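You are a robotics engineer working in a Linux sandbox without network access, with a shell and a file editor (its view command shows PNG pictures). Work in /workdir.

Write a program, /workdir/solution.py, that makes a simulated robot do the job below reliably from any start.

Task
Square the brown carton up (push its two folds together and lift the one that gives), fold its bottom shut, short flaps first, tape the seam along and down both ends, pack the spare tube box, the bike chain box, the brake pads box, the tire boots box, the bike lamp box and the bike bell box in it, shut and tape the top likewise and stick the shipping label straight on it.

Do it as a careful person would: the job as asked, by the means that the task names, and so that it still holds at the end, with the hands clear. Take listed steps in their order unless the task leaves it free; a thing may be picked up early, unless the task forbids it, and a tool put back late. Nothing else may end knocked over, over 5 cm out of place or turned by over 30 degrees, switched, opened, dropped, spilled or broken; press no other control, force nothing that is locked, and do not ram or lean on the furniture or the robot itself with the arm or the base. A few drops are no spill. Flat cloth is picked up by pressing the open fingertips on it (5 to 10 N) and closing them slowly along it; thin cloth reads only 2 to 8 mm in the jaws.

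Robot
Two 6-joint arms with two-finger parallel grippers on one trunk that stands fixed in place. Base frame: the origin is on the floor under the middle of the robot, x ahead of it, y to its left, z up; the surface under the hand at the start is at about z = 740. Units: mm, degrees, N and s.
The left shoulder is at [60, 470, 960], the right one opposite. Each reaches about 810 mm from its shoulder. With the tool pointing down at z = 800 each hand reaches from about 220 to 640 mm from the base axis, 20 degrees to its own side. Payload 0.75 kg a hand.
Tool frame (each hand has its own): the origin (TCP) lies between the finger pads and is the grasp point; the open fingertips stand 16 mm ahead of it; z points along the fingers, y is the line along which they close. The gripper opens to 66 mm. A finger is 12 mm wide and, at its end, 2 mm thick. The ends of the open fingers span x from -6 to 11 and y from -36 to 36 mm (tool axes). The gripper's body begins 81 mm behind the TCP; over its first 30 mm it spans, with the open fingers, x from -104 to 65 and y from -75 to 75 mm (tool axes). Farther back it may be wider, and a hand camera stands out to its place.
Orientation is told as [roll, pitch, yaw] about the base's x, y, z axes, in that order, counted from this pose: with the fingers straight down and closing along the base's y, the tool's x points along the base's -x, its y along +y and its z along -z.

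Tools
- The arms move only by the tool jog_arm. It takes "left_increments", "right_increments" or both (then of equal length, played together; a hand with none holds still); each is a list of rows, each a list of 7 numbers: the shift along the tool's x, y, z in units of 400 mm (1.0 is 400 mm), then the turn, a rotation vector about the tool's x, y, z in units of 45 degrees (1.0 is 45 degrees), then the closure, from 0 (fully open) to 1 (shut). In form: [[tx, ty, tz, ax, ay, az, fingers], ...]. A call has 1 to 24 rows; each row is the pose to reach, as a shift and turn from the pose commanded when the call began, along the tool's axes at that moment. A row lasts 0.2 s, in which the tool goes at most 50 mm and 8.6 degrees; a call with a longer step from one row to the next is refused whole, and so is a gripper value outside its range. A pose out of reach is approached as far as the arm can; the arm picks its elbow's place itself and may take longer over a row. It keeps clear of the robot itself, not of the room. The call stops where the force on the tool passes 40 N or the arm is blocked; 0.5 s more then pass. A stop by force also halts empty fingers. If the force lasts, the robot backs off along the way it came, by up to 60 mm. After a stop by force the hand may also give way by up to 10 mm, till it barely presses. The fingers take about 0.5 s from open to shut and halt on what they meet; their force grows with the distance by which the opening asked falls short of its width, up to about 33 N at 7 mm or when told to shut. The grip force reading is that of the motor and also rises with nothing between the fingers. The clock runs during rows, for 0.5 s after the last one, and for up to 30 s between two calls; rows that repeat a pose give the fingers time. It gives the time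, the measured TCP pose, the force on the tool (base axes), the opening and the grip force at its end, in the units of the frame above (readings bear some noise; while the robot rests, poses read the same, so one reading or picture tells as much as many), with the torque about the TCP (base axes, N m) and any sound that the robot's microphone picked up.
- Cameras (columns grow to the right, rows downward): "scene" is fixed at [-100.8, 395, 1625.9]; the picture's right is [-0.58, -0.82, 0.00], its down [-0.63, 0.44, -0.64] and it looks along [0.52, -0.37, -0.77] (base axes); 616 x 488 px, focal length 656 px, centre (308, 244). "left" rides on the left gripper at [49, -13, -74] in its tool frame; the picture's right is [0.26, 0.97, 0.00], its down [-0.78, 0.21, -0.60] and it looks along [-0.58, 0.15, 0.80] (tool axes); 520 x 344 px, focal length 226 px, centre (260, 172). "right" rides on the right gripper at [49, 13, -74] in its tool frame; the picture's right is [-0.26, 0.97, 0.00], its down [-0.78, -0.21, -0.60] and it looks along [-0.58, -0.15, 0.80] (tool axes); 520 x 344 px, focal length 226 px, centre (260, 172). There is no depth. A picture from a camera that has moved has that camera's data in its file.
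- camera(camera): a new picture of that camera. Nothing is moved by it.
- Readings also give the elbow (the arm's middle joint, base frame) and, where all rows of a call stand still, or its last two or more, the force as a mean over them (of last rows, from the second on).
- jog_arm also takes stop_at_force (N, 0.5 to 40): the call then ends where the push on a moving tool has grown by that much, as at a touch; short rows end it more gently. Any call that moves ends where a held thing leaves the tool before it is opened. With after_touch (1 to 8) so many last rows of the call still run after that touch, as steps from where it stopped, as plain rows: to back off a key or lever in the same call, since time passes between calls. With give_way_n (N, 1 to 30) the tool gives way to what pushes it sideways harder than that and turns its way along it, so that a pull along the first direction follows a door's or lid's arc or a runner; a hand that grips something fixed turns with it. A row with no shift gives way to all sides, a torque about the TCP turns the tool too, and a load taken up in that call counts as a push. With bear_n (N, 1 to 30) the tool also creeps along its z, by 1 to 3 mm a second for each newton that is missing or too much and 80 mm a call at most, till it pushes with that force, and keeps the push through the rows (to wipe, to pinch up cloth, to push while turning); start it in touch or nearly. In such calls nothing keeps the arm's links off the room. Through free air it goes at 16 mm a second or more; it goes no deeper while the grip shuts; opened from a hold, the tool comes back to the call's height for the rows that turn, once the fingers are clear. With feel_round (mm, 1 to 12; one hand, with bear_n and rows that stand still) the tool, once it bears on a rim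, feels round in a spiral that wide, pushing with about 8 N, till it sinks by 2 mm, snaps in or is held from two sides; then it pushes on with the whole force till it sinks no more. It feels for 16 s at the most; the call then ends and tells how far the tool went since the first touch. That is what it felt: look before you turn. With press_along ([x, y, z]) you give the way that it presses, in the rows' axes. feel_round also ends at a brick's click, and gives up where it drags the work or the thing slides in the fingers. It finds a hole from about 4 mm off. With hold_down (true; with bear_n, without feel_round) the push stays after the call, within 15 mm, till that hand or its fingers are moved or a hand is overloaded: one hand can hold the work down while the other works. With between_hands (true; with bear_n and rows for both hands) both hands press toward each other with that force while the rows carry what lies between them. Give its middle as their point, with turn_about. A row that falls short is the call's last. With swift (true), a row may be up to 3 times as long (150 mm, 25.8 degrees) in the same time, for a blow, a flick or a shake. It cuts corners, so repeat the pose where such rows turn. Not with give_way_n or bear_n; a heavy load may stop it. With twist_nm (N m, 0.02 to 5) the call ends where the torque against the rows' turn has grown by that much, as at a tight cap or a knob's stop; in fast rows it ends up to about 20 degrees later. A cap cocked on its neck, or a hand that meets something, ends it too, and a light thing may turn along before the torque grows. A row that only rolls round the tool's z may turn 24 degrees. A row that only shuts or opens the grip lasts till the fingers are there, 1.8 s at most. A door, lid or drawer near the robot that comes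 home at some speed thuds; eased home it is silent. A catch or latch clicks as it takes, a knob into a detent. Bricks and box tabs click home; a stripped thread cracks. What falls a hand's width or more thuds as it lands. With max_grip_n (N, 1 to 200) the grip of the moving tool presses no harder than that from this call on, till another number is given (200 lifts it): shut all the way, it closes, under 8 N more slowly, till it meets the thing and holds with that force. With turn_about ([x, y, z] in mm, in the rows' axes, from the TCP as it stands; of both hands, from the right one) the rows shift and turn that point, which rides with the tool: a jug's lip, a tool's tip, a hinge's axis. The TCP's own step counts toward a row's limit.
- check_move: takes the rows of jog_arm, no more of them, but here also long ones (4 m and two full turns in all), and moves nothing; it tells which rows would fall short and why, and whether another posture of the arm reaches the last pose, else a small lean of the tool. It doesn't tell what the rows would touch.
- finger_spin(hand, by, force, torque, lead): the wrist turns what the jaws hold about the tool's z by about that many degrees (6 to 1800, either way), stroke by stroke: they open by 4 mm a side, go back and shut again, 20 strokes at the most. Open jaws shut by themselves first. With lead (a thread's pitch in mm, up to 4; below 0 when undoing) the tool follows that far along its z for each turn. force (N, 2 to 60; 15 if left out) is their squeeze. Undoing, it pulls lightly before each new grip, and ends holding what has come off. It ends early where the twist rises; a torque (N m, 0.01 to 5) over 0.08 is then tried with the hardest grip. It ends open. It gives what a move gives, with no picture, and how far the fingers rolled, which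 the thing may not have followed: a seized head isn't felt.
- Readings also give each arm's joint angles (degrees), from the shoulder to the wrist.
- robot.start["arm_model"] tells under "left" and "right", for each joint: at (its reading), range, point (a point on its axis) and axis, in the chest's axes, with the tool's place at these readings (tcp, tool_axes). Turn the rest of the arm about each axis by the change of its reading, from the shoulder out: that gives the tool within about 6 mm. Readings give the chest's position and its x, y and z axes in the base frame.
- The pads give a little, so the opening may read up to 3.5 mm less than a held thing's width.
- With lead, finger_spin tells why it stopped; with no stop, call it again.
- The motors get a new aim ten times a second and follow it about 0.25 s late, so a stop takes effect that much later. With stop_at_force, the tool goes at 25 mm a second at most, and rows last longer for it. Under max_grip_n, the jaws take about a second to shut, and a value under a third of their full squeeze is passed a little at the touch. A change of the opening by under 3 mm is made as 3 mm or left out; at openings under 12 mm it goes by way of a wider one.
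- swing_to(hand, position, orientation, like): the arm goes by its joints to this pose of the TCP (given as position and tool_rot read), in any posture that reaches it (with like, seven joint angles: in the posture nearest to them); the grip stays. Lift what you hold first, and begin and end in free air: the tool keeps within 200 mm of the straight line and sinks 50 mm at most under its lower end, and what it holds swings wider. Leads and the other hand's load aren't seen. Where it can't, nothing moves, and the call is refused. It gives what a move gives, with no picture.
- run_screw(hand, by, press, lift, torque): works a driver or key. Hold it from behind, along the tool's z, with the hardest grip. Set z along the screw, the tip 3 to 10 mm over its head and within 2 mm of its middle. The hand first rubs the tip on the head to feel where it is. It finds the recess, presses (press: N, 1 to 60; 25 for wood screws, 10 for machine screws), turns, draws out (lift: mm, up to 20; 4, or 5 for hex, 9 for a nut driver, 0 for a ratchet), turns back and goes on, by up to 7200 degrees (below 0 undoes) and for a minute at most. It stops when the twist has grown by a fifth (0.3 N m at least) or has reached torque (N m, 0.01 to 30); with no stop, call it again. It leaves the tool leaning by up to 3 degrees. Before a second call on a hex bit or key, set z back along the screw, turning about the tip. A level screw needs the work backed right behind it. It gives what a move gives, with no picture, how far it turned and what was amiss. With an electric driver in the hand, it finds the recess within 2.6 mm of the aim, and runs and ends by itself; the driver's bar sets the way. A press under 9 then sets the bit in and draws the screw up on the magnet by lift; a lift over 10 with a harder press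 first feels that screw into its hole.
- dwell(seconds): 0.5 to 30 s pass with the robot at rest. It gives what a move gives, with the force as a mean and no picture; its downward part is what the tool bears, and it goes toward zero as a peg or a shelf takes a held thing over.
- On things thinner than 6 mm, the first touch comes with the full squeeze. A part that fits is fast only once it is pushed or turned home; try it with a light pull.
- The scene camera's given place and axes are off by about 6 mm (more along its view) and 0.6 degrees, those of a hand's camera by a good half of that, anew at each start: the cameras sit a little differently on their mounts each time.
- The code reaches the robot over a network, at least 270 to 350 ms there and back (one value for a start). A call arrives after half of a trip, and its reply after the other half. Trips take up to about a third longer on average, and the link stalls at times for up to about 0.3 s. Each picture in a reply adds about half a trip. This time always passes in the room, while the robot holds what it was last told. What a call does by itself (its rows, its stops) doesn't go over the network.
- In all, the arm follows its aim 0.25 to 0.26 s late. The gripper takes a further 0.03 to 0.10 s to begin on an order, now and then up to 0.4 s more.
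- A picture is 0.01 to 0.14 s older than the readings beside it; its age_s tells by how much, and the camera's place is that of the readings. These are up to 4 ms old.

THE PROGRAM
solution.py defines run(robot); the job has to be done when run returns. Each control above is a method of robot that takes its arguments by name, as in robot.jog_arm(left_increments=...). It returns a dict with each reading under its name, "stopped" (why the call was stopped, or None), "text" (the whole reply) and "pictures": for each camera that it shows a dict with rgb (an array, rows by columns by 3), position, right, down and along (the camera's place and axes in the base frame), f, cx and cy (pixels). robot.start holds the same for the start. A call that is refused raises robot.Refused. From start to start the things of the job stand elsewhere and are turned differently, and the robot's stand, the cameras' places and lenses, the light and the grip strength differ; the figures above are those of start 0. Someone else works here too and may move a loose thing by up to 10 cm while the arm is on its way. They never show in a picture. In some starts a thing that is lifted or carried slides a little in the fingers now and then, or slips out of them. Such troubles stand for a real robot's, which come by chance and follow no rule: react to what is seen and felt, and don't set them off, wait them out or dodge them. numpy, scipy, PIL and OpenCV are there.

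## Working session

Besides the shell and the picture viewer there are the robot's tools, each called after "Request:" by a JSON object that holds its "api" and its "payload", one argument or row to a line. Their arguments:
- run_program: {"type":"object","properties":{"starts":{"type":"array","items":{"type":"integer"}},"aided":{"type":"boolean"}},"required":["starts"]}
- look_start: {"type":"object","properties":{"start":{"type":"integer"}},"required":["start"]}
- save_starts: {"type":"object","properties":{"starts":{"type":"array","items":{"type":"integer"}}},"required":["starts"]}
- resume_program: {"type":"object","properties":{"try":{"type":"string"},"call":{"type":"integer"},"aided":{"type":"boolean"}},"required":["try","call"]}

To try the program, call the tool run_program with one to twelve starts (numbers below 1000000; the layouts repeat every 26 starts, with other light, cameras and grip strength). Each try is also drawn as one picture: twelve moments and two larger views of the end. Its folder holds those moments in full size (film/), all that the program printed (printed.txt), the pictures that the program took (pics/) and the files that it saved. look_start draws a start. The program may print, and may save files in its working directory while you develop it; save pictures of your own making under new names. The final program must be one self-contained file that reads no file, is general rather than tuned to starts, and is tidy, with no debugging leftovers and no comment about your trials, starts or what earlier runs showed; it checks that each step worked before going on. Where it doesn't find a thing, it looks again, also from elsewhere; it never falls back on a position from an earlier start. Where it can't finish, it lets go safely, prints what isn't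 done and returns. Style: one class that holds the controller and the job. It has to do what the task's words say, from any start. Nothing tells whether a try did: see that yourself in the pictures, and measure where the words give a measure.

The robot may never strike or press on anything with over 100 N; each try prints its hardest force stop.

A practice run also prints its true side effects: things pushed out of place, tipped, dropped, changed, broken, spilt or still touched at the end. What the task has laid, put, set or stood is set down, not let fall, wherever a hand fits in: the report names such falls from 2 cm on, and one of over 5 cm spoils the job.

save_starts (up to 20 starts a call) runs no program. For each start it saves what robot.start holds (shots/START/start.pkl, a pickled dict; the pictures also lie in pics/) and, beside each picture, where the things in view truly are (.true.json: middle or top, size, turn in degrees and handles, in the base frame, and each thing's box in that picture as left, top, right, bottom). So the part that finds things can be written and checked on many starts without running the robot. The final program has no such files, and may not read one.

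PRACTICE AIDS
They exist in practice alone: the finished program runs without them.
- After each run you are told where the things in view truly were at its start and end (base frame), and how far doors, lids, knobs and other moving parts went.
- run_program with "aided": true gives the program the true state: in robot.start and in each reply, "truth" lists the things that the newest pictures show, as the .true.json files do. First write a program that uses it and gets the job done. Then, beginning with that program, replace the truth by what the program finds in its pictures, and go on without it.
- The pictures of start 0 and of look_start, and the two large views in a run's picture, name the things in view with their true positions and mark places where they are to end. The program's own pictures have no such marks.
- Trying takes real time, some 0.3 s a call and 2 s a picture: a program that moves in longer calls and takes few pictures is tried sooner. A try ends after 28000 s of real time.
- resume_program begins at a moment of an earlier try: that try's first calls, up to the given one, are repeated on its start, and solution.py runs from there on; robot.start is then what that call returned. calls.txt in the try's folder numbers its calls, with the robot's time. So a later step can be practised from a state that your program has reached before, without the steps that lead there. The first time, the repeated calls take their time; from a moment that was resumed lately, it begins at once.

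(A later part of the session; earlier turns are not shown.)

Request:
{"api": "run_program", "payload": {
  "starts": [52,53,54,55,56,57,58,59,60,61,62,63]
}}

```text
start 52: the program ran to its end; ended at 2776 s after 1052 calls; force stops 0; side effects: none; picture: runs/081_start52/film.png
truly, at the start (base frame, mm): brown carton middle [420.0, -2.0, 742.0], turned -95.0 degrees; spare tube box middle [580.0, 362.0, 760.0], turned 8.0 degrees; brown carton inside top [375.0, 2.0, 823.0], turned -95.0 degrees; bike chain box middle [567.0, 252.0, 752.0], turned 6.0 degrees; brake pads box middle [394.0, 343.0, 751.0], turned -19.0 degrees; tire boots box middle [421.0, 217.0, 751.0], turned -2.0 degrees; bike lamp box middle [387.0, 424.0, 757.0], turned -95.0 degrees; bike bell box middle [303.0, 253.0, 759.0], turned -113.0 degrees; shipping label middle [506.0, -535.0, 815.0], turned -88.0 degrees; brown carton front bottom flap middle [329.0, 7.0, 742.0], turned to 0.0 degrees (shut 90.0, open 0.0); brown carton left bottom flap middle [336.0, 41.0, 748.0], turned to 0.0 degrees (shut 90.0, open 0.0); brown carton back bottom flap middle [314.0, -152.0, 751.0], turned to 0.0 degrees (shut 90.0, open 0.0); brown carton left wall middle [423.0, 33.0, 748.0], turned to 2.0 degrees (shut 90.0, open 0.0); brown carton back wall middle [405.0, -161.0, 751.0], turned to 178.0 degrees (shut 90.0, open 0.0); brown carton front top flap middle [511.0, -10.0, 742.0], turned to 0.0 degrees (shut 90.0, open 0.0); brown carton left top flap middle [510.0, 25.0, 748.0], turned to 0.0 degrees (shut 90.0, open 0.0)
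truly, at the end (base frame, mm): brown carton middle [348.0, -178.0, 792.0], turned 138.0 degrees; shipping label middle [380.0, -146.0, 845.0], turned 49.0 degrees; brown carton front top flap middle [375.0, -147.0, 843.0], turned to 90.3 degrees (shut 90.0, open 0.0); brown carton left top flap middle [459.0, -167.0, 839.0], turned to 90.0 degrees (shut 90.0, open 0.0); red tape gun middle [468.0, -381.0, 769.0], turned 0.0 degrees; brown carton left wall middle [490.0, -194.0, 792.0], turned to 89.7 degrees (shut 90.0, open 0.0); brown carton right top flap middle [346.0, -66.0, 839.0], turned to 90.2 degrees (shut 90.0, open 0.0); brown carton back top flap middle [430.0, -85.0, 843.0], turned to 90.2 degrees (shut 90.0, open 0.0); label feeder middle [532.0, -535.0, 777.0], turned -88.0 degrees
truly, parts that move: brown carton front bottom flap turns from 90 (shut) to 0 (open) degrees: 0 at the start, 0 to 90.8 on the way, 90 at the end; brown carton left bottom flap turns from 90 (shut) to 0 (open) degrees: 0 at the start, 0 to 161.2 on the way, 89.7 at the end; brown carton back bottom flap turns from 90 (shut) to 0 (open) degrees: 0 at the start, -1.6 to 90.8 on the way, 90.4 at the end; brown carton left wall turns from 90 (shut) to 0 (open) degrees: 2 at the start, 2 to 135 on the way, 89.7 at the end; brown carton back wall turns from 90 (shut) to 0 (open) degrees: 178 at the start, 45 to 178 on the way, 90.3 at the end; brown carton front top flap turns from 90 (shut) to 0 (open) degrees: 0 at the start, -77.1 to 90.3 on the way, 90.3 at the end; brown carton left top flap turns from 90 (shut) to 0 (open) degrees: 0 at the start, -1.5 to 145.9 on the way, 90 at the end; brown carton back top flap turns from 90 (shut) to 0 (open) degrees: 0 at the start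, -78.1 to 90.3 on the way, 90.2 at the end
Trouble in the step "stand it bottom up": the carton is not between the hands
Trouble in the step "tape the bottom": a move was cut short (stopped in row 20 (right hand): the held thing left the tool; the commanded pose is now the measured one)
Trouble in the step "pack the bike chain box": the carton has been moved
The carton is packed, taped and labelled.

start 53: the program ran to its end; ended at 3017 s after 1050 calls; force stops 0; side effects: none; picture: runs/081_start53/film.png
truly, at the start (base frame, mm): brown carton middle [387.0, 29.0, 742.0], turned -106.0 degrees; spare tube box middle [579.0, 356.0, 760.0], turned -11.0 degrees; brown carton inside top [344.0, 41.0, 823.0], turned -106.0 degrees; bike chain box middle [540.0, 231.0, 752.0], turned 12.0 degrees; brake pads box middle [439.0, 336.0, 751.0], turned 14.0 degrees; tire boots box middle [422.0, 253.0, 751.0], turned -17.0 degrees; bike lamp box middle [343.0, 391.0, 757.0], turned -71.0 degrees; bike bell box middle [278.0, 233.0, 759.0], turned -109.0 degrees; shipping label middle [459.0, -548.0, 815.0], turned -89.0 degrees; brown carton left bottom flap middle [312.0, 87.0, 748.0], turned to 0.0 degrees (shut 90.0, open 0.0); brown carton left wall middle [396.0, 63.0, 748.0], turned to 2.0 degrees (shut 90.0, open 0.0); brown carton back bottom flap middle [256.0, -100.0, 751.0], turned to 0.0 degrees (shut 90.0, open 0.0); brown carton front bottom flap middle [299.0, 54.0, 742.0], turned to 0.0 degrees (shut 90.0, open 0.0); brown carton back wall middle [344.0, -125.0, 751.0], turned to 178.0 degrees (shut 90.0, open 0.0); brown carton left top flap middle [481.0, 39.0, 748.0], turned to 0.0 degrees (shut 90.0, open 0.0); brown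 carton back top flap middle [432.0, -149.0, 751.0], turned to 0.0 degrees (shut 90.0, open 0.0)
truly, at the end (base frame, mm): brown carton middle [452.0, -66.0, 792.0], turned -142.0 degrees; tire boots box middle [382.0, 20.0, 829.0], turned -51.0 degrees; shipping label middle [459.0, -548.0, 815.0], turned -89.0 degrees; red tape gun middle [409.0, -371.0, 769.0], turned 8.0 degrees; label feeder middle [485.0, -548.0, 777.0], turned -89.0 degrees; brown carton back top flap middle [368.0, 35.0, 867.0], turned to 53.3 degrees (shut 90.0, open 0.0); brown carton right top flap middle [339.0, -49.0, 839.0], turned to 90.4 degrees (shut 90.0, open 0.0); brown carton right wall middle [308.0, -74.0, 792.0], turned to 88.6 degrees (shut 90.0, open 0.0); brown carton front top flap middle [431.0, -40.0, 867.0], turned to 53.3 degrees (shut 90.0, open 0.0); brown carton back wall middle [348.0, 61.0, 792.0], turned to 91.4 degrees (shut 90.0, open 0.0)
truly, parts that move: brown carton left bottom flap turns from 90 (shut) to 0 (open) degrees: 0 at the start, 0 to 160 on the way, 90 at the end; brown carton left wall turns from 90 (shut) to 0 (open) degrees: 2 at the start, 2 to 135 on the way, 88.6 at the end; brown carton back bottom flap turns from 90 (shut) to 0 (open) degrees: 0 at the start, -4.8 to 90.7 on the way, 90.3 at the end; brown carton front bottom flap turns from 90 (shut) to 0 (open) degrees: 0 at the start, 0 to 90.6 on the way, 90.2 at the end; brown carton back wall turns from 90 (shut) to 0 (open) degrees: 178 at the start, 45 to 178 on the way, 91.4 at the end; brown carton left top flap turns from 90 (shut) to 0 (open) degrees: 0 at the start, 0 to 146 on the way, 88.8 at the end; brown carton back top flap turns from 90 (shut) to 0 (open) degrees: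 0 at the start, -78.3 to 90.3 on the way, 53.3 at the end; brown carton front top flap turns from 90 (shut) to 0 (open) degrees: 0 at the start, -77.6 to 90.3 on the way, 53.3 at the end
Trouble in the step "tape the top": the tape gun is out of reach
Trouble in the step "tape the top": the tape gun is out of reach
Trouble in the step "tape the top": the tape gun is out of reach
Trouble in the step "tape the top": the tape gun is out of reach
Trouble in the step "tape the top": the tape gun is out of reach
Not done: tape the top, lay the label on, press the label down.

start 54: the program ran to its end; ended at 2512 s after 915 calls; force stops 0; side effects: none; picture: runs/081_start54/film.png
truly, at the start (base frame, mm): brown carton middle [499.0, 24.0, 742.0], turned -86.0 degrees; spare tube box middle [568.0, 375.0, 760.0], turned 6.0 degrees; brown carton inside top [454.0, 21.0, 823.0], turned -86.0 degrees; bike chain box middle [515.0, 221.0, 752.0], turned -5.0 degrees; brake pads box middle [411.0, 313.0, 751.0], turned -2.0 degrees; tire boots box middle [411.0, 242.0, 751.0], turned 4.0 degrees; bike lamp box middle [323.0, 349.0, 757.0], turned -101.0 degrees; bike bell box middle [319.0, 261.0, 759.0], turned -88.0 degrees; shipping label middle [473.0, -516.0, 815.0], turned -128.0 degrees; brown carton back bottom flap middle [418.0, -142.0, 751.0], turned to 0.0 degrees (shut 90.0, open 0.0); brown carton front bottom flap middle [408.0, 18.0, 742.0], turned to 0.0 degrees (shut 90.0, open 0.0); brown carton left bottom flap middle [409.0, 53.0, 748.0], turned to 0.0 degrees (shut 90.0, open 0.0); brown carton back wall middle [510.0, -135.0, 751.0], turned to 178.0 degrees (shut 90.0, open 0.0); brown carton left wall middle [496.0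, 59.0, 748.0], turned to 2.0 degrees (shut 90.0, open 0.0); red tape gun middle [474.0, -332.0, 769.0], turned 17.0 degrees; brown carton back top flap middle [601.0, -129.0, 751.0], turned to 0.0 degrees (shut 90.0, open 0.0)
truly, at the end (base frame, mm): brown carton middle [345.0, -185.0, 792.0], turned 137.0 degrees; shipping label middle [377.0, -154.0, 845.0], turned 46.0 degrees; brown carton front top flap middle [373.0, -156.0, 843.0], turned to 90.3 degrees (shut 90.0, open 0.0); brown carton left top flap middle [454.0, -177.0, 839.0], turned to 90.0 degrees (shut 90.0, open 0.0); red tape gun middle [480.0, -329.0, 769.0], turned 21.0 degrees; brown carton left wall middle [485.0, -204.0, 792.0], turned to 88.6 degrees (shut 90.0, open 0.0); label feeder middle [494.0, -532.0, 777.0], turned -128.0 degrees; brown carton back top flap middle [426.0, -93.0, 843.0], turned to 90.2 degrees (shut 90.0, open 0.0); brown carton right top flap middle [345.0, -71.0, 839.0], turned to 90.2 degrees (shut 90.0, open 0.0)
truly, parts that move: brown carton back bottom flap turns from 90 (shut) to 0 (open) degrees: 0 at the start, -1.5 to 90.7 on the way, 90.3 at the end; brown carton front bottom flap turns from 90 (shut) to 0 (open) degrees: 0 at the start, 0 to 90.6 on the way, 90.2 at the end; brown carton left bottom flap turns from 90 (shut) to 0 (open) degrees: 0 at the start, 0 to 158.9 on the way, 89.8 at the end; brown carton back wall turns from 90 (shut) to 0 (open) degrees: 178 at the start, 45 to 178 on the way, 91.4 at the end; brown carton left wall turns from 90 (shut) to 0 (open) degrees: 2 at the start, 2 to 135 on the way, 88.6 at the end; brown carton back top flap turns from 90 (shut) to 0 (open) degrees: 0 at the start, -78.5 to 90.3 on the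 way, 90.2 at the end; brown carton left top flap turns from 90 (shut) to 0 (open) degrees: 0 at the start, 0 to 146 on the way, 90 at the end; brown carton front top flap turns from 90 (shut) to 0 (open) degrees: 0 at the start, -77.6 to 90.3 on the way, 90.3 at the end
The carton is packed, taped and labelled.

start 55: the program ran to its end; ended at 2695 s after 1006 calls; force stops 0; side effects: none; picture: runs/081_start55/film.png
truly, at the start (base frame, mm): brown carton middle [452.0, 58.0, 742.0], turned -75.0 degrees; spare tube box middle [645.0, 327.0, 760.0], turned -7.0 degrees; brown carton inside top [409.0, 47.0, 823.0], turned -75.0 degrees; bike chain box middle [656.0, 207.0, 752.0], turned 18.0 degrees; brake pads box middle [525.0, 395.0, 751.0], turned -23.0 degrees; tire boots box middle [482.0, 231.0, 751.0], turned 8.0 degrees; bike lamp box middle [384.0, 389.0, 757.0], turned -96.0 degrees; bike bell box middle [377.0, 255.0, 759.0], turned -101.0 degrees; shipping label middle [599.0, -524.0, 815.0], turned -119.0 degrees; brown carton front bottom flap middle [364.0, 35.0, 742.0], turned to 0.0 degrees (shut 90.0, open 0.0); brown carton back bottom flap middle [405.0, -120.0, 751.0], turned to 0.0 degrees (shut 90.0, open 0.0); brown carton left bottom flap middle [358.0, 70.0, 748.0], turned to 0.0 degrees (shut 90.0, open 0.0); brown carton left wall middle [443.0, 92.0, 748.0], turned to 2.0 degrees (shut 90.0, open 0.0); brown carton back wall middle [493.0, -96.0, 751.0], turned to 178.0 degrees (shut 90.0, open 0.0); brown carton front top flap middle [540.0, 82.0, 742.0], turned to 0.0 degrees (shut 90.0, open 0.0); brown carton left top flap middle [527.0, 115.0, 748.0], turned to 0.0 degrees (shut 90.0, open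 0.0)
truly, at the end (base frame, mm): brown carton middle [352.0, -180.0, 792.0], turned 135.0 degrees; shipping label middle [384.0, -150.0, 845.0], turned 46.0 degrees; brown carton front top flap middle [380.0, -151.0, 843.0], turned to 90.3 degrees (shut 90.0, open 0.0); brown carton left top flap middle [460.0, -174.0, 839.0], turned to 90.0 degrees (shut 90.0, open 0.0); brown carton left wall middle [490.0, -201.0, 792.0], turned to 87.7 degrees (shut 90.0, open 0.0); brown carton back top flap middle [434.0, -88.0, 843.0], turned to 90.2 degrees (shut 90.0, open 0.0); brown carton right top flap middle [354.0, -65.0, 839.0], turned to 90.0 degrees (shut 90.0, open 0.0); red tape gun middle [530.0, -352.0, 769.0], turned 6.0 degrees
truly, parts that move: brown carton front bottom flap turns from 90 (shut) to 0 (open) degrees: 0 at the start, 0 to 90.5 on the way, 90 at the end; brown carton back bottom flap turns from 90 (shut) to 0 (open) degrees: 0 at the start, -1.4 to 90.6 on the way, 90 at the end; brown carton left bottom flap turns from 90 (shut) to 0 (open) degrees: 0 at the start, 0 to 159.4 on the way, 89.7 at the end; brown carton left wall turns from 90 (shut) to 0 (open) degrees: 2 at the start, 2 to 135 on the way, 87.7 at the end; brown carton back wall turns from 90 (shut) to 0 (open) degrees: 178 at the start, 45 to 178 on the way, 92.3 at the end; brown carton front top flap turns from 90 (shut) to 0 (open) degrees: 0 at the start, -77.1 to 90.3 on the way, 90.3 at the end; brown carton left top flap turns from 90 (shut) to 0 (open) degrees: 0 at the start, 0 to 146.1 on the way, 90 at the end; brown carton right bottom flap turns from 90 (shut) to 0 (open) degrees: -0 at the start, -0 to 162.9 on the way, 89.7 at the end
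The carton is packed, taped and labelled.

start 56: the program ran to its end; ended at 2560 s after 961 calls; force stops 0; side effects: none; picture: runs/081_start56/film.png
truly, at the start (base frame, mm): brown carton middle [486.0, 43.0, 742.0], turned -85.0 degrees; spare tube box middle [721.0, 306.0, 760.0], turned -12.0 degrees; brown carton inside top [442.0, 39.0, 823.0], turned -85.0 degrees; bike chain box middle [664.0, 187.0, 752.0], turned -4.0 degrees; brake pads box middle [533.0, 357.0, 751.0], turned -25.0 degrees; tire boots box middle [552.0, 239.0, 751.0], turned -11.0 degrees; bike lamp box middle [391.0, 391.0, 757.0], turned -92.0 degrees; bike bell box middle [413.0, 225.0, 759.0], turned -100.0 degrees; shipping label middle [520.0, -547.0, 815.0], turned -79.0 degrees; brown carton back bottom flap middle [411.0, -125.0, 751.0], turned to 0.0 degrees (shut 90.0, open 0.0); brown carton front bottom flap middle [396.0, 34.0, 742.0], turned to 0.0 degrees (shut 90.0, open 0.0); brown carton left bottom flap middle [396.0, 70.0, 748.0], turned to 0.0 degrees (shut 90.0, open 0.0); brown carton back wall middle [502.0, -116.0, 751.0], turned to 178.0 degrees (shut 90.0, open 0.0); brown carton left wall middle [483.0, 78.0, 748.0], turned to 2.0 degrees (shut 90.0, open 0.0); brown carton back top flap middle [593.0, -108.0, 751.0], turned to 0.0 degrees (shut 90.0, open 0.0); brown carton front top flap middle [577.0, 52.0, 742.0], turned to 0.0 degrees (shut 90.0, open 0.0)
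truly, at the end (base frame, mm): brown carton middle [351.0, -183.0, 792.0], turned 138.0 degrees; shipping label middle [381.0, -150.0, 845.0], turned 50.0 degrees; brown carton front top flap middle [378.0, -153.0, 843.0], turned to 90.3 degrees (shut 90.0, open 0.0); brown carton left top flap middle [460.0, -173.0, 839.0], turned to 90.0 degrees (shut 90.0, open 0.0); brown carton left wall middle [491.0, -199.0, 792.0], turned to 88.6 degrees (shut 90.0, open 0.0); brown carton right top flap middle [349.0, -69.0, 839.0], turned to 90.2 degrees (shut 90.0, open 0.0); brown carton back top flap middle [431.0, -89.0, 843.0], turned to 90.2 degrees (shut 90.0, open 0.0); red tape gun middle [545.0, -338.0, 769.0], turned 7.0 degrees; label feeder middle [545.0, -542.0, 777.0], turned -79.0 degrees
truly, parts that move: brown carton back bottom flap turns from 90 (shut) to 0 (open) degrees: 0 at the start, -1.7 to 90.7 on the way, 90.3 at the end; brown carton front bottom flap turns from 90 (shut) to 0 (open) degrees: 0 at the start, -0.5 to 90.8 on the way, 90.3 at the end; brown carton left bottom flap turns from 90 (shut) to 0 (open) degrees: 0 at the start, 0 to 165.4 on the way, 89.8 at the end; brown carton back wall turns from 90 (shut) to 0 (open) degrees: 178 at the start, 45 to 178 on the way, 91.4 at the end; brown carton left wall turns from 90 (shut) to 0 (open) degrees: 2 at the start, 2 to 135 on the way, 88.6 at the end; brown carton back top flap turns from 90 (shut) to 0 (open) degrees: 0 at the start, -78.4 to 90.3 on the way, 90.2 at the end; brown carton front top flap turns from 90 (shut) to 0 (open) degrees: 0 at the start, -77.7 to 90.3 on the way, 90.3 at the end; brown carton left top flap turns from 90 (shut) to 0 (open) degrees: 0 at the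 start, 0 to 145.9 on the way, 90 at the end
The carton is packed, taped and labelled.

start 57: the program ran to its end; ended at 2527 s after 941 calls; force stops 0; side effects: none; picture: runs/081_start57/film.png
truly, at the start (base frame, mm): brown carton middle [355.0, 50.0, 742.0], turned -63.0 degrees; spare tube box middle [463.0, 436.0, 760.0], turned 7.0 degrees; brown carton inside top [315.0, 30.0, 823.0], turned -63.0 degrees; bike chain box middle [518.0, 245.0, 752.0], turned 15.0 degrees; brake pads box middle [506.0, 358.0, 751.0], turned 1.0 degrees; tire boots box middle [409.0, 239.0, 751.0], turned -10.0 degrees; bike lamp box middle [344.0, 334.0, 757.0], turned -110.0 degrees; bike bell box middle [272.0, 249.0, 759.0], turned -94.0 degrees; shipping label middle [551.0, -533.0, 815.0], turned -85.0 degrees; brown carton back wall middle [426.0, -93.0, 751.0], turned to 178.0 degrees (shut 90.0, open 0.0); brown carton front bottom flap middle [273.0, 9.0, 742.0], turned to 0.0 degrees (shut 90.0, open 0.0); brown carton back bottom flap middle [345.0, -134.0, 751.0], turned to 0.0 degrees (shut 90.0, open 0.0); brown carton left wall middle [339.0, 81.0, 748.0], turned to 2.0 degrees (shut 90.0, open 0.0); brown carton left bottom flap middle [261.0, 42.0, 748.0], turned to 0.0 degrees (shut 90.0, open 0.0); brown carton front top flap middle [437.0, 90.0, 742.0], turned to 0.0 degrees (shut 90.0, open 0.0); brown carton back top flap middle [508.0, -53.0, 751.0], turned to 0.0 degrees (shut 90.0, open 0.0)
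truly, at the end (base frame, mm): brown carton middle [345.0, -185.0, 792.0], turned 134.0 degrees; shipping label middle [377.0, -157.0, 845.0], turned 43.0 degrees; brown carton front top flap middle [374.0, -157.0, 843.0], turned to 90.3 degrees (shut 90.0, open 0.0); brown carton left top flap middle [455.0, -183.0, 839.0], turned to 90.0 degrees (shut 90.0, open 0.0); red tape gun middle [478.0, -336.0, 769.0], turned 22.0 degrees; brown carton left wall middle [484.0, -211.0, 792.0], turned to 88.3 degrees (shut 90.0, open 0.0); brown carton back top flap middle [431.0, -97.0, 843.0], turned to 90.1 degrees (shut 90.0, open 0.0); brown carton right top flap middle [350.0, -72.0, 839.0], turned to 90.2 degrees (shut 90.0, open 0.0)
truly, parts that move: brown carton back wall turns from 90 (shut) to 0 (open) degrees: 178 at the start, 45 to 178 on the way, 91.7 at the end; brown carton front bottom flap turns from 90 (shut) to 0 (open) degrees: 0 at the start, -0.5 to 90.6 on the way, 90 at the end; brown carton back bottom flap turns from 90 (shut) to 0 (open) degrees: 0 at the start, -1.7 to 90.6 on the way, 90 at the end; brown carton left wall turns from 90 (shut) to 0 (open) degrees: 2 at the start, 2 to 135 on the way, 88.3 at the end; brown carton left bottom flap turns from 90 (shut) to 0 (open) degrees: 0 at the start, 0 to 161.4 on the way, 89.8 at the end; brown carton front top flap turns from 90 (shut) to 0 (open) degrees: 0 at the start, -76.8 to 90.3 on the way, 90.3 at the end; brown carton back top flap turns from 90 (shut) to 0 (open) degrees: 0 at the start, -78.8 to 90.3 on the way, 90.1 at the end; brown carton right bottom flap turns from 90 (shut) to 0 (open) degrees: -0 at the start, -0 to 160.7 on the way, 89.7 at the end
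The carton is packed, taped and labelled.

start 58: the program ran to its end; ended at 2709 s after 1021 calls; force stops 0; side effects: none; picture: runs/081_start58/film.png
truly, at the start (base frame, mm): spare tube box middle [570.0, 347.0, 760.0], turned 0.0 degrees; brown carton inside top [327.0, 33.0, 823.0], turned -90.0 degrees; bike chain box middle [529.0, 238.0, 752.0], turned -19.0 degrees; brake pads box middle [403.0, 336.0, 751.0], turned -15.0 degrees; tire boots box middle [382.0, 225.0, 751.0], turned 2.0 degrees; bike lamp box middle [295.0, 374.0, 757.0], turned -87.0 degrees; bike bell box middle [281.0, 246.0, 759.0], turned -94.0 degrees; shipping label middle [447.0, -522.0, 815.0], turned -81.0 degrees; brown carton left wall middle [372.0, 68.0, 748.0], turned to 2.0 degrees (shut 90.0, open 0.0); brown carton front bottom flap middle [280.0, 33.0, 742.0], turned to 0.0 degrees (shut 90.0, open 0.0); brown carton left bottom flap middle [284.0, 68.0, 748.0], turned to 0.0 degrees (shut 90.0, open 0.0); brown carton back wall middle [372.0, -127.0, 751.0], turned to 178.0 degrees (shut 90.0, open 0.0); brown carton back bottom flap middle [281.0, -127.0, 751.0], turned to 0.0 degrees (shut 90.0, open 0.0); brown carton front top flap middle [463.0, 33.0, 742.0], turned to 0.0 degrees (shut 90.0, open 0.0); brown carton left top flap middle [459.0, 68.0, 748.0], turned to 0.0 degrees (shut 90.0, open 0.0); brown carton back top flap middle [463.0, -127.0, 751.0], turned to 0.0 degrees (shut 90.0, open 0.0)
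truly, at the end (base frame, mm): brown carton middle [341.0, -180.0, 792.0], turned 135.0 degrees; shipping label middle [375.0, -151.0, 845.0], turned 46.0 degrees; brown carton front top flap middle [370.0, -151.0, 843.0], turned to 90.3 degrees (shut 90.0, open 0.0); brown carton left top flap middle [451.0, -175.0, 839.0], turned to 90.0 degrees (shut 90.0, open 0.0); red tape gun middle [447.0, -333.0, 769.0], turned 11.0 degrees; label feeder middle [472.0, -518.0, 777.0], turned -81.0 degrees; brown carton left wall middle [480.0, -203.0, 792.0], turned to 88.6 degrees (shut 90.0, open 0.0); brown carton back top flap middle [425.0, -90.0, 843.0], turned to 90.1 degrees (shut 90.0, open 0.0); brown carton right top flap middle [344.0, -66.0, 839.0], turned to 90.0 degrees (shut 90.0, open 0.0)
truly, parts that move: brown carton left wall turns from 90 (shut) to 0 (open) degrees: 2 at the start, 2 to 135 on the way, 88.6 at the end; brown carton front bottom flap turns from 90 (shut) to 0 (open) degrees: 0 at the start, 0 to 90.6 on the way, 90 at the end; brown carton left bottom flap turns from 90 (shut) to 0 (open) degrees: 0 at the start, 0 to 158.9 on the way, 89.7 at the end; brown carton back wall turns from 90 (shut) to 0 (open) degrees: 178 at the start, 45 to 178 on the way, 91.4 at the end; brown carton back bottom flap turns from 90 (shut) to 0 (open) degrees: 0 at the start, -1.5 to 90.7 on the way, 90 at the end; brown carton front top flap turns from 90 (shut) to 0 (open) degrees: 0 at the start, -77.3 to 90.3 on the way, 90.3 at the end; brown carton left top flap turns from 90 (shut) to 0 (open) degrees: 0 at the start, 0 to 146 on the way, 90 at the end; brown carton back top flap turns from 90 (shut) to 0 (open) degrees: 0 at the start, -78.8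 to 90.3 on the way, 90.1 at the end
The carton is packed, taped and labelled.

start 59: the program ran to its end; ended at 3105 s after 1134 calls; force stops 0; side effects: none; picture: runs/081_start59/film.png
truly, at the start (base frame, mm): brown carton middle [476.0, 81.0, 742.0], turned -81.0 degrees; spare tube box middle [702.0, 389.0, 760.0], turned 3.0 degrees; brown carton inside top [432.0, 74.0, 823.0], turned -81.0 degrees; bike chain box middle [704.0, 274.0, 752.0], turned 30.0 degrees; brake pads box middle [566.0, 392.0, 751.0], turned 22.0 degrees; tire boots box middle [584.0, 293.0, 751.0], turned -14.0 degrees; bike lamp box middle [430.0, 423.0, 757.0], turned -66.0 degrees; bike bell box middle [446.0, 257.0, 759.0], turned -80.0 degrees; shipping label middle [732.0, -473.0, 815.0], turned -87.0 degrees; brown carton back bottom flap middle [410.0, -91.0, 751.0], turned to 0.0 degrees (shut 90.0, open 0.0); brown carton front bottom flap middle [386.0, 67.0, 742.0], turned to 0.0 degrees (shut 90.0, open 0.0); brown carton left bottom flap middle [384.0, 103.0, 748.0], turned to 0.0 degrees (shut 90.0, open 0.0); brown carton left wall middle [471.0, 116.0, 748.0], turned to 2.0 degrees (shut 90.0, open 0.0); brown carton back wall middle [500.0, -77.0, 751.0], turned to 178.0 degrees (shut 90.0, open 0.0); brown carton left top flap middle [557.0, 129.0, 748.0], turned to 0.0 degrees (shut 90.0, open 0.0); brown carton front top flap middle [566.0, 95.0, 742.0], turned to 0.0 degrees (shut 90.0, open 0.0)
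truly, at the end (base frame, mm): brown carton middle [384.0, -169.0, 792.0], turned 137.0 degrees; shipping label middle [415.0, -134.0, 845.0], turned 48.0 degrees; brown carton front top flap middle [412.0, -139.0, 843.0], turned to 90.3 degrees (shut 90.0, open 0.0); brown carton left top flap middle [493.0, -160.0, 839.0], turned to 90.0 degrees (shut 90.0, open 0.0); brown carton right top flap middle [384.0, -54.0, 839.0], turned to 90.2 degrees (shut 90.0, open 0.0); brown carton left wall middle [524.0, -187.0, 792.0], turned to 87.9 degrees (shut 90.0, open 0.0); brown carton back top flap middle [464.0, -75.0, 843.0], turned to 90.2 degrees (shut 90.0, open 0.0)
truly, parts that move: brown carton back bottom flap turns from 90 (shut) to 0 (open) degrees: 0 at the start, -3.2 to 90.6 on the way, 90 at the end; brown carton front bottom flap turns from 90 (shut) to 0 (open) degrees: 0 at the start, -7 to 90.6 on the way, 90 at the end; brown carton left bottom flap turns from 90 (shut) to 0 (open) degrees: 0 at the start, 0 to 159.3 on the way, 89.7 at the end; brown carton left wall turns from 90 (shut) to 0 (open) degrees: 2 at the start, 2 to 135 on the way, 87.9 at the end; brown carton back wall turns from 90 (shut) to 0 (open) degrees: 178 at the start, 45 to 178 on the way, 92.1 at the end; brown carton left top flap turns from 90 (shut) to 0 (open) degrees: 0 at the start, 0 to 146.1 on the way, 90 at the end; brown carton front top flap turns from 90 (shut) to 0 (open) degrees: 0 at the start, -77.2 to 90.3 on the way, 90.3 at the end; brown carton back top flap turns from 90 (shut) to 0 (open) degrees: 0 at the start, -78.7 to 90.3 on the way, 90.2 at the end
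The carton is packed, taped and labelled.

start 60: the program ran to its end; ended at 2517 s after 932 calls; force stops 0; side effects: none; picture: runs/081_start60/film.png
truly, at the start (base frame, mm): brown carton middle [392.0, 97.0, 742.0], turned -65.0 degrees; spare tube box middle [538.0, 418.0, 760.0], turned 4.0 degrees; brown carton inside top [352.0, 78.0, 823.0], turned -65.0 degrees; bike chain box middle [565.0, 260.0, 752.0], turned 13.0 degrees; brake pads box middle [389.0, 413.0, 751.0], turned 4.0 degrees; tire boots box middle [453.0, 308.0, 751.0], turned -2.0 degrees; bike lamp box middle [294.0, 437.0, 757.0], turned -124.0 degrees; bike bell box middle [319.0, 303.0, 759.0], turned -91.0 degrees; shipping label middle [377.0, -475.0, 815.0], turned -85.0 degrees; brown carton front bottom flap middle [309.0, 58.0, 742.0], turned to 0.0 degrees (shut 90.0, open 0.0); brown carton left bottom flap middle [298.0, 92.0, 748.0], turned to 0.0 degrees (shut 90.0, open 0.0); brown carton back bottom flap middle [377.0, -86.0, 751.0], turned to 0.0 degrees (shut 90.0, open 0.0); brown carton left wall middle [377.0, 129.0, 748.0], turned to 2.0 degrees (shut 90.0, open 0.0); brown carton back wall middle [460.0, -48.0, 751.0], turned to 178.0 degrees (shut 90.0, open 0.0); brown carton left top flap middle [456.0, 166.0, 748.0], turned to 0.0 degrees (shut 90.0, open 0.0); brown carton front top flap middle [475.0, 136.0, 742.0], turned to 0.0 degrees (shut 90.0, open 0.0)
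truly, at the end (base frame, mm): brown carton middle [367.0, -184.0, 792.0], turned 137.0 degrees; shipping label middle [398.0, -152.0, 845.0], turned 49.0 degrees; label feeder middle [403.0, -472.0, 777.0], turned -85.0 degrees; brown carton front top flap middle [395.0, -155.0, 843.0], turned to 90.3 degrees (shut 90.0, open 0.0); brown carton left top flap middle [479.0, -176.0, 839.0], turned to 90.0 degrees (shut 90.0, open 0.0); red tape gun middle [484.0, -320.0, 769.0], turned -4.0 degrees; brown carton right top flap middle [367.0, -73.0, 839.0], turned to 90.1 degrees (shut 90.0, open 0.0); brown carton left wall middle [509.0, -204.0, 792.0], turned to 90.1 degrees (shut 90.0, open 0.0); brown carton back top flap middle [451.0, -95.0, 843.0], turned to 90.2 degrees (shut 90.0, open 0.0)
truly, parts that move: brown carton front bottom flap turns from 90 (shut) to 0 (open) degrees: 0 at the start, -1.5 to 90.8 on the way, 90 at the end; brown carton left bottom flap turns from 90 (shut) to 0 (open) degrees: 0 at the start, 0 to 157.5 on the way, 89.8 at the end; brown carton back bottom flap turns from 90 (shut) to 0 (open) degrees: 0 at the start, -2.7 to 90.9 on the way, 90.3 at the end; brown carton left wall turns from 90 (shut) to 0 (open) degrees: 2 at the start, 2 to 135 on the way, 90.1 at the end; brown carton back wall turns from 90 (shut) to 0 (open) degrees: 178 at the start, 45 to 178 on the way, 89.9 at the end; brown carton left top flap turns from 90 (shut) to 0 (open) degrees: 0 at the start, 0 to 145.9 on the way, 90 at the end; brown carton front top flap turns from 90 (shut) to 0 (open) degrees: 0 at the start, -77.4 to 90.3 on the way, 90.3 at the end; brown carton back top flap turns from 90 (shut) to 0 (open) degrees: 0 at the start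, -78.7 to 90.3 on the way, 90.2 at the end
The carton is packed, taped and labelled.

start 61: the program ran to its end; ended at 2604 s after 975 calls; force stops 0; side effects: none; picture: runs/081_start61/film.png
truly, at the start (base frame, mm): brown carton middle [443.0, -13.0, 742.0], turned -123.0 degrees; spare tube box middle [522.0, 356.0, 760.0], turned 6.0 degrees; brown carton inside top [406.0, 12.0, 823.0], turned -123.0 degrees; bike chain box middle [562.0, 236.0, 752.0], turned 34.0 degrees; brake pads box middle [403.0, 330.0, 751.0], turned 2.0 degrees; tire boots box middle [411.0, 250.0, 751.0], turned -9.0 degrees; bike lamp box middle [298.0, 396.0, 757.0], turned -66.0 degrees; bike bell box middle [303.0, 236.0, 759.0], turned -125.0 degrees; shipping label middle [566.0, -507.0, 815.0], turned -101.0 degrees; brown carton back bottom flap middle [279.0, -95.0, 751.0], turned to 0.0 degrees (shut 90.0, open 0.0); brown carton back wall middle [355.0, -146.0, 751.0], turned to 178.0 degrees (shut 90.0, open 0.0); brown carton front bottom flap middle [367.0, 38.0, 742.0], turned to 0.0 degrees (shut 90.0, open 0.0); brown carton left bottom flap middle [390.0, 65.0, 748.0], turned to 0.0 degrees (shut 90.0, open 0.0); brown carton left wall middle [463.0, 17.0, 748.0], turned to 2.0 degrees (shut 90.0, open 0.0); brown carton back top flap middle [431.0, -196.0, 751.0], turned to 0.0 degrees (shut 90.0, open 0.0); brown carton front top flap middle [520.0, -63.0, 742.0], turned to 0.0 degrees (shut 90.0, open 0.0)
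truly, at the end (base frame, mm): brown carton middle [343.0, -180.0, 792.0], turned 136.0 degrees; shipping label middle [376.0, -147.0, 845.0], turned 45.0 degrees; brown carton front top flap middle [371.0, -151.0, 843.0], turned to 90.3 degrees (shut 90.0, open 0.0); brown carton left top flap middle [453.0, -173.0, 839.0], turned to 90.0 degrees (shut 90.0, open 0.0); red tape gun middle [489.0, -341.0, 769.0], turned 6.0 degrees; brown carton left wall middle [483.0, -201.0, 792.0], turned to 89.0 degrees (shut 90.0, open 0.0); brown carton right top flap middle [344.0, -67.0, 839.0], turned to 90.0 degrees (shut 90.0, open 0.0); brown carton back top flap middle [426.0, -89.0, 843.0], turned to 90.2 degrees (shut 90.0, open 0.0)
truly, parts that move: brown carton back bottom flap turns from 90 (shut) to 0 (open) degrees: 0 at the start, -2.2 to 90.8 on the way, 90.4 at the end; brown carton back wall turns from 90 (shut) to 0 (open) degrees: 178 at the start, 45 to 178 on the way, 91 at the end; brown carton front bottom flap turns from 90 (shut) to 0 (open) degrees: 0 at the start, 0 to 90.7 on the way, 90.4 at the end; brown carton left bottom flap turns from 90 (shut) to 0 (open) degrees: 0 at the start, 0 to 160.5 on the way, 89.8 at the end; brown carton left wall turns from 90 (shut) to 0 (open) degrees: 2 at the start, 2 to 135 on the way, 89 at the end; brown carton back top flap turns from 90 (shut) to 0 (open) degrees: 0 at the start, -79 to 90.3 on the way, 90.2 at the end; brown carton front top flap turns from 90 (shut) to 0 (open) degrees: 0 at the start, -76.7 to 90.3 on the way, 90.3 at the end; brown carton right top flap turns from 90 (shut) to 0 (open) degrees: -0 at the start, -0 to 144.6 on the way, 90 at the end
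Trouble in the step "tape the bottom": the tape gun does not sit well in the fingers
The carton is packed, taped and labelled.

start 62: the program ran to its end; ended at 2624 s after 970 calls; force stops 6, the hardest at 40 N; side effects: bs gun is still touched; picture: runs/081_start62/film.png
truly, at the start (base frame, mm): brown carton middle [363.0, 75.0, 742.0], turned -83.0 degrees; spare tube box middle [675.0, 351.0, 760.0], turned 12.0 degrees; brown carton inside top [319.0, 69.0, 823.0], turned -83.0 degrees; bike chain box middle [582.0, 258.0, 752.0], turned -8.0 degrees; brake pads box middle [448.0, 385.0, 751.0], turned 32.0 degrees; tire boots box middle [471.0, 273.0, 751.0], turned -11.0 degrees; bike lamp box middle [348.0, 388.0, 757.0], turned -105.0 degrees; bike bell box middle [363.0, 246.0, 759.0], turned -101.0 degrees; shipping label middle [549.0, -493.0, 815.0], turned -67.0 degrees; brown carton back bottom flap middle [292.0, -95.0, 751.0], turned to 0.0 degrees (shut 90.0, open 0.0); brown carton front bottom flap middle [272.0, 63.0, 742.0], turned to 0.0 degrees (shut 90.0, open 0.0); brown carton left bottom flap middle [272.0, 99.0, 748.0], turned to 0.0 degrees (shut 90.0, open 0.0); brown carton back wall middle [383.0, -84.0, 751.0], turned to 178.0 degrees (shut 90.0, open 0.0); brown carton left wall middle [359.0, 110.0, 748.0], turned to 2.0 degrees (shut 90.0, open 0.0); brown carton left top flap middle [446.0, 120.0, 748.0], turned to 0.0 degrees (shut 90.0, open 0.0); brown carton front top flap middle [454.0, 86.0, 742.0], turned to 0.0 degrees (shut 90.0, open 0.0)
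truly, at the end (base frame, mm): brown carton middle [370.0, -173.0, 792.0], turned 142.0 degrees; bike bell box middle [391.0, -139.0, 802.0], turned -127.0 degrees; shipping label middle [549.0, -493.0, 815.0], turned -67.0 degrees; red tape gun middle [659.0, -265.0, 877.0], turned 144.0 degrees; brown carton left top flap middle [478.0, -155.0, 840.0], turned to 88.8 degrees (shut 90.0, open 0.0); label feeder middle [573.0, -483.0, 777.0], turned -67.0 degrees; brown carton back top flap middle [447.0, -67.0, 867.0], turned to 53.3 degrees (shut 90.0, open 0.0); brown carton front top flap middle [390.0, -148.0, 867.0], turned to 53.3 degrees (shut 90.0, open 0.0); poly mailers box middle [875.0, -440.0, 785.0], turned -94.0 degrees; brown carton back wall middle [467.0, -42.0, 792.0], turned to 91.5 degrees (shut 90.0, open 0.0); leaflet middle [868.0, 25.0, 873.0], turned -89.0 degrees; brown carton right top flap middle [359.0, -60.0, 839.0], turned to 90.3 degrees (shut 90.0, open 0.0); brown carton right wall middle [326.0, -36.0, 792.0], turned to 88.5 degrees (shut 90.0, open 0.0)
truly, parts that move: brown carton back bottom flap turns from 90 (shut) to 0 (open) degrees: 0 at the start, -1.5 to 90.6 on the way, 90.3 at the end; brown carton front bottom flap turns from 90 (shut) to 0 (open) degrees: 0 at the start, 0 to 90.6 on the way, 90.1 at the end; brown carton left bottom flap turns from 90 (shut) to 0 (open) degrees: 0 at the start, 0 to 160.4 on the way, 90 at the end; brown carton back wall turns from 90 (shut) to 0 (open) degrees: 178 at the start, 45 to 178 on the way, 91.5 at the end; brown carton left wall turns from 90 (shut) to 0 (open) degrees: 2 at the start, 2 to 135 on the way, 88.5 at the end; brown carton left top flap turns from 90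 (shut) to 0 (open) degrees: 0 at the start, 0 to 146 on the way, 88.8 at the end; brown carton front top flap turns from 90 (shut) to 0 (open) degrees: 0 at the start, -76.6 to 90.3 on the way, 53.3 at the end; brown carton back top flap turns from 90 (shut) to 0 (open) degrees: 0 at the start, -78.2 to 90.3 on the way, 53.3 at the end
Trouble in the step "tape the bottom": a move was cut short (stopped in row 8 (right hand): the held thing left the tool; the commanded pose is now the measured one)
Trouble in the step "shut the top": a move was cut short (out of reach)
Trouble in the step "tape the top": a move was cut short (stopped in row 6 (right hand): the force on the tool passed its limit at 40 N (the readings are from after the stop); the commanded pose is now the measured one)
Trouble in the step "tape the top": a move was cut short (stopped in row 5 (right hand): the force on the tool passed its limit at 40 N (the readings are from after the stop); the commanded pose is now the measured one)
Trouble in the step "tape the top": a move was cut short (stopped in row 6 (right hand): the force on the tool passed its limit at 40 N (the readings are from after the stop); the commanded pose is now the measured one)
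Trouble in the step "tape the top": a move was cut short (stopped in row 6 (right hand): the force on the tool passed its limit at 40 N (the readings are from after the stop); the commanded pose is now the measured one)
Trouble in the step "tape the top": a move was cut short (stopped in row 5 (right hand): the force on the tool passed its limit at 40 N (the readings are from after the stop); the commanded pose is now the measured one)
Not done: tape the top, lay the label on, press the label down.

start 63: the program ran to its end; ended at 2503 s after 931 calls; force stops 0; side effects: none; picture: runs/081_start63/film.png
truly, at the start (base frame, mm): brown carton middle [417.0, 49.0, 742.0], turned -70.0 degrees; spare tube box middle [465.0, 436.0, 760.0], turned -13.0 degrees; brown carton inside top [375.0, 34.0, 823.0], turned -70.0 degrees; bike chain box middle [546.0, 258.0, 752.0], turned 16.0 degrees; brake pads box middle [528.0, 350.0, 751.0], turned -10.0 degrees; tire boots box middle [399.0, 292.0, 751.0], turned 30.0 degrees; bike lamp box middle [286.0, 362.0, 757.0], turned -62.0 degrees; bike bell box middle [309.0, 246.0, 759.0], turned -78.0 degrees; shipping label middle [514.0, -530.0, 815.0], turned -79.0 degrees; brown carton back bottom flap middle [385.0, -133.0, 751.0], turned to 0.0 degrees (shut 90.0, open 0.0); brown carton front bottom flap middle [331.0, 18.0, 742.0], turned to 0.0 degrees (shut 90.0, open 0.0); brown carton left bottom flap middle [323.0, 52.0, 748.0], turned to 0.0 degrees (shut 90.0, open 0.0); brown carton back wall middle [471.0, -102.0, 751.0], turned to 178.0 degrees (shut 90.0, open 0.0); brown carton left wall middle [406.0, 82.0, 748.0], turned to 2.0 degrees (shut 90.0, open 0.0); brown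 carton back top flap middle [557.0, -71.0, 751.0], turned to 0.0 degrees (shut 90.0, open 0.0); brown carton front top flap middle [503.0, 80.0, 742.0], turned to 0.0 degrees (shut 90.0, open 0.0)
truly, at the end (base frame, mm): brown carton middle [342.0, -182.0, 792.0], turned 136.0 degrees; shipping label middle [374.0, -150.0, 845.0], turned 47.0 degrees; brown carton front top flap middle [371.0, -153.0, 843.0], turned to 90.3 degrees (shut 90.0, open 0.0); brown carton left top flap middle [452.0, -175.0, 839.0], turned to 90.0 degrees (shut 90.0, open 0.0); brown carton left wall middle [482.0, -203.0, 792.0], turned to 88.5 degrees (shut 90.0, open 0.0); red tape gun middle [496.0, -334.0, 769.0], turned 0.0 degrees; brown carton back top flap middle [425.0, -91.0, 843.0], turned to 90.2 degrees (shut 90.0, open 0.0); brown carton right top flap middle [344.0, -68.0, 839.0], turned to 90.3 degrees (shut 90.0, open 0.0); label feeder middle [540.0, -525.0, 777.0], turned -79.0 degrees
truly, parts that move: brown carton back bottom flap turns from 90 (shut) to 0 (open) degrees: 0 at the start, -1.6 to 90.7 on the way, 90.3 at the end; brown carton front bottom flap turns from 90 (shut) to 0 (open) degrees: 0 at the start, 0 to 90.6 on the way, 90.2 at the end; brown carton left bottom flap turns from 90 (shut) to 0 (open) degrees: 0 at the start, 0 to 159.2 on the way, 89.8 at the end; brown carton back wall turns from 90 (shut) to 0 (open) degrees: 178 at the start, 45 to 178 on the way, 91.5 at the end; brown carton left wall turns from 90 (shut) to 0 (open) degrees: 2 at the start, 2 to 135 on the way, 88.5 at the end; brown carton back top flap turns from 90 (shut) to 0 (open) degrees: 0 at the start, -78.2 to 90.3 on the way, 90.2 at the end; brown carton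 front top flap turns from 90 (shut) to 0 (open) degrees: 0 at the start, -77 to 90.3 on the way, 90.3 at the end; brown carton left top flap turns from 90 (shut) to 0 (open) degrees: 0 at the start, 0 to 146 on the way, 90 at the end
The carton is packed, taped and labelled.
```

```bash
cd /workdir && ls && ls runs | tail -20 && ls runs/081_start62 runs/081_start53 && cat runs/081_start62/printed.txt | head -30 && cat runs/081_start53/printed.txt | head -20 && wc src/*
```

```text
__pycache__
body.pkl
build.sh
cal.pkl
calfit.py
calfit2.py
cfg.json
ctl.py
dev.py
dev.sh
devjob.py
devjob_old.py
e_cal.py
e_flap.py
e_gun.py
e_hold.py
e_long.py
e_sag.py
e_shape.py
e_sq.py
e_sq2.py
e_sq3.py
e_sq4.py
e_tape.py
e_tape2.py
e_turn.py
e_yaw.py
ed.py
faces.py
final.sh
geo.py
job.py
jumps.py
kin.py
lag.py
last.sh
lay
mock.py
mock2.py
mont.py
o1.txt
o2.txt
ortho.py
pics
rep.py
runs
s_gun.py
s_mock.py
s_tape.py
s_views.py
s_views2.py
s_views3.py
sagfit.py
sh.py
shots
snd.py
solution.py
src
src_073
src_074
src_077
src_078
src_081
start0
stiff.py
sum.sh
t1.py
t10.py
t11.py
t12.py
t13.py
t14.py
t15.py
t16.py
t17.py
t18.py
t19.py
t2.py
t20.py
t21.py
t22.py
t23.py
t24.py
t25.py
t26.py
t27.py
t28.py
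t29.py
t3.py
t30.py
t31.py
t4.py
t40.py
t41.py
t42.py
t43.py
t44.py
t45.py
t46.py
t47.py
t48.py
t5.py
t6.py
t7.py
t8.py
t9.py
tp.sh
up.py
v
x.py
x_keep.py
x_label.py
x_top.py
079_start1
079_start10
079_start13
079_start15
079_start16
079_start17
079_start33
080_start6
081_start52
081_start53
081_start54
081_start55
081_start56
081_start57
081_start58
081_start59
081_start60
081_start61
081_start62
081_start63
runs/081_start53:
calls.txt
film
film.png
pics
printed.txt
solution.py

runs/081_start62:
calls.txt
film
film.png
pics
printed.txt
solution.py
Trouble in the step "tape the bottom": a move was cut short (stopped in row 8 (right hand): the held thing left the tool; the commanded pose is now the measured one)
Trouble in the step "shut the top": a move was cut short (out of reach)
Trouble in the step "tape the top": a move was cut short (stopped in row 6 (right hand): the force on the tool passed its limit at 40 N (the readings are from after the stop); the commanded pose is now the measured one)
Trouble in the step "tape the top": a move was cut short (stopped in row 5 (right hand): the force on the tool passed its limit at 40 N (the readings are from after the stop); the commanded pose is now the measured one)
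Trouble in the step "tape the top": a move was cut short (stopped in row 6 (right hand): the force on the tool passed its limit at 40 N (the readings are from after the stop); the commanded pose is now the measured one)
Trouble in the step "tape the top": a move was cut short (stopped in row 6 (right hand): the force on the tool passed its limit at 40 N (the readings are from after the stop); the commanded pose is now the measured one)
Trouble in the step "tape the top": a move was cut short (stopped in row 5 (right hand): the force on the tool passed its limit at 40 N (the readings are from after the stop); the commanded pose is now the measured one)
Not done: tape the top, lay the label on, press the label down.
Trouble in the step "tape the top": the tape gun is out of reach
Trouble in the step "tape the top": the tape gun is out of reach
Trouble in the step "tape the top": the tape gun is out of reach
Trouble in the step "tape the top": the tape gun is out of reach
Trouble in the step "tape the top": the tape gun is out of reach
Not done: tape the top, lay the label on, press the label down.
   410   2767  17032 src/p0_head.py
   204   1478  10830 src/p0b_pic.py
   284   1805  14812 src/p1_ctl.py
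   343   2255  18888 src/p2_see.py
   852   5213  44974 src/p3_job.py
  2093  13518 106536 total
```

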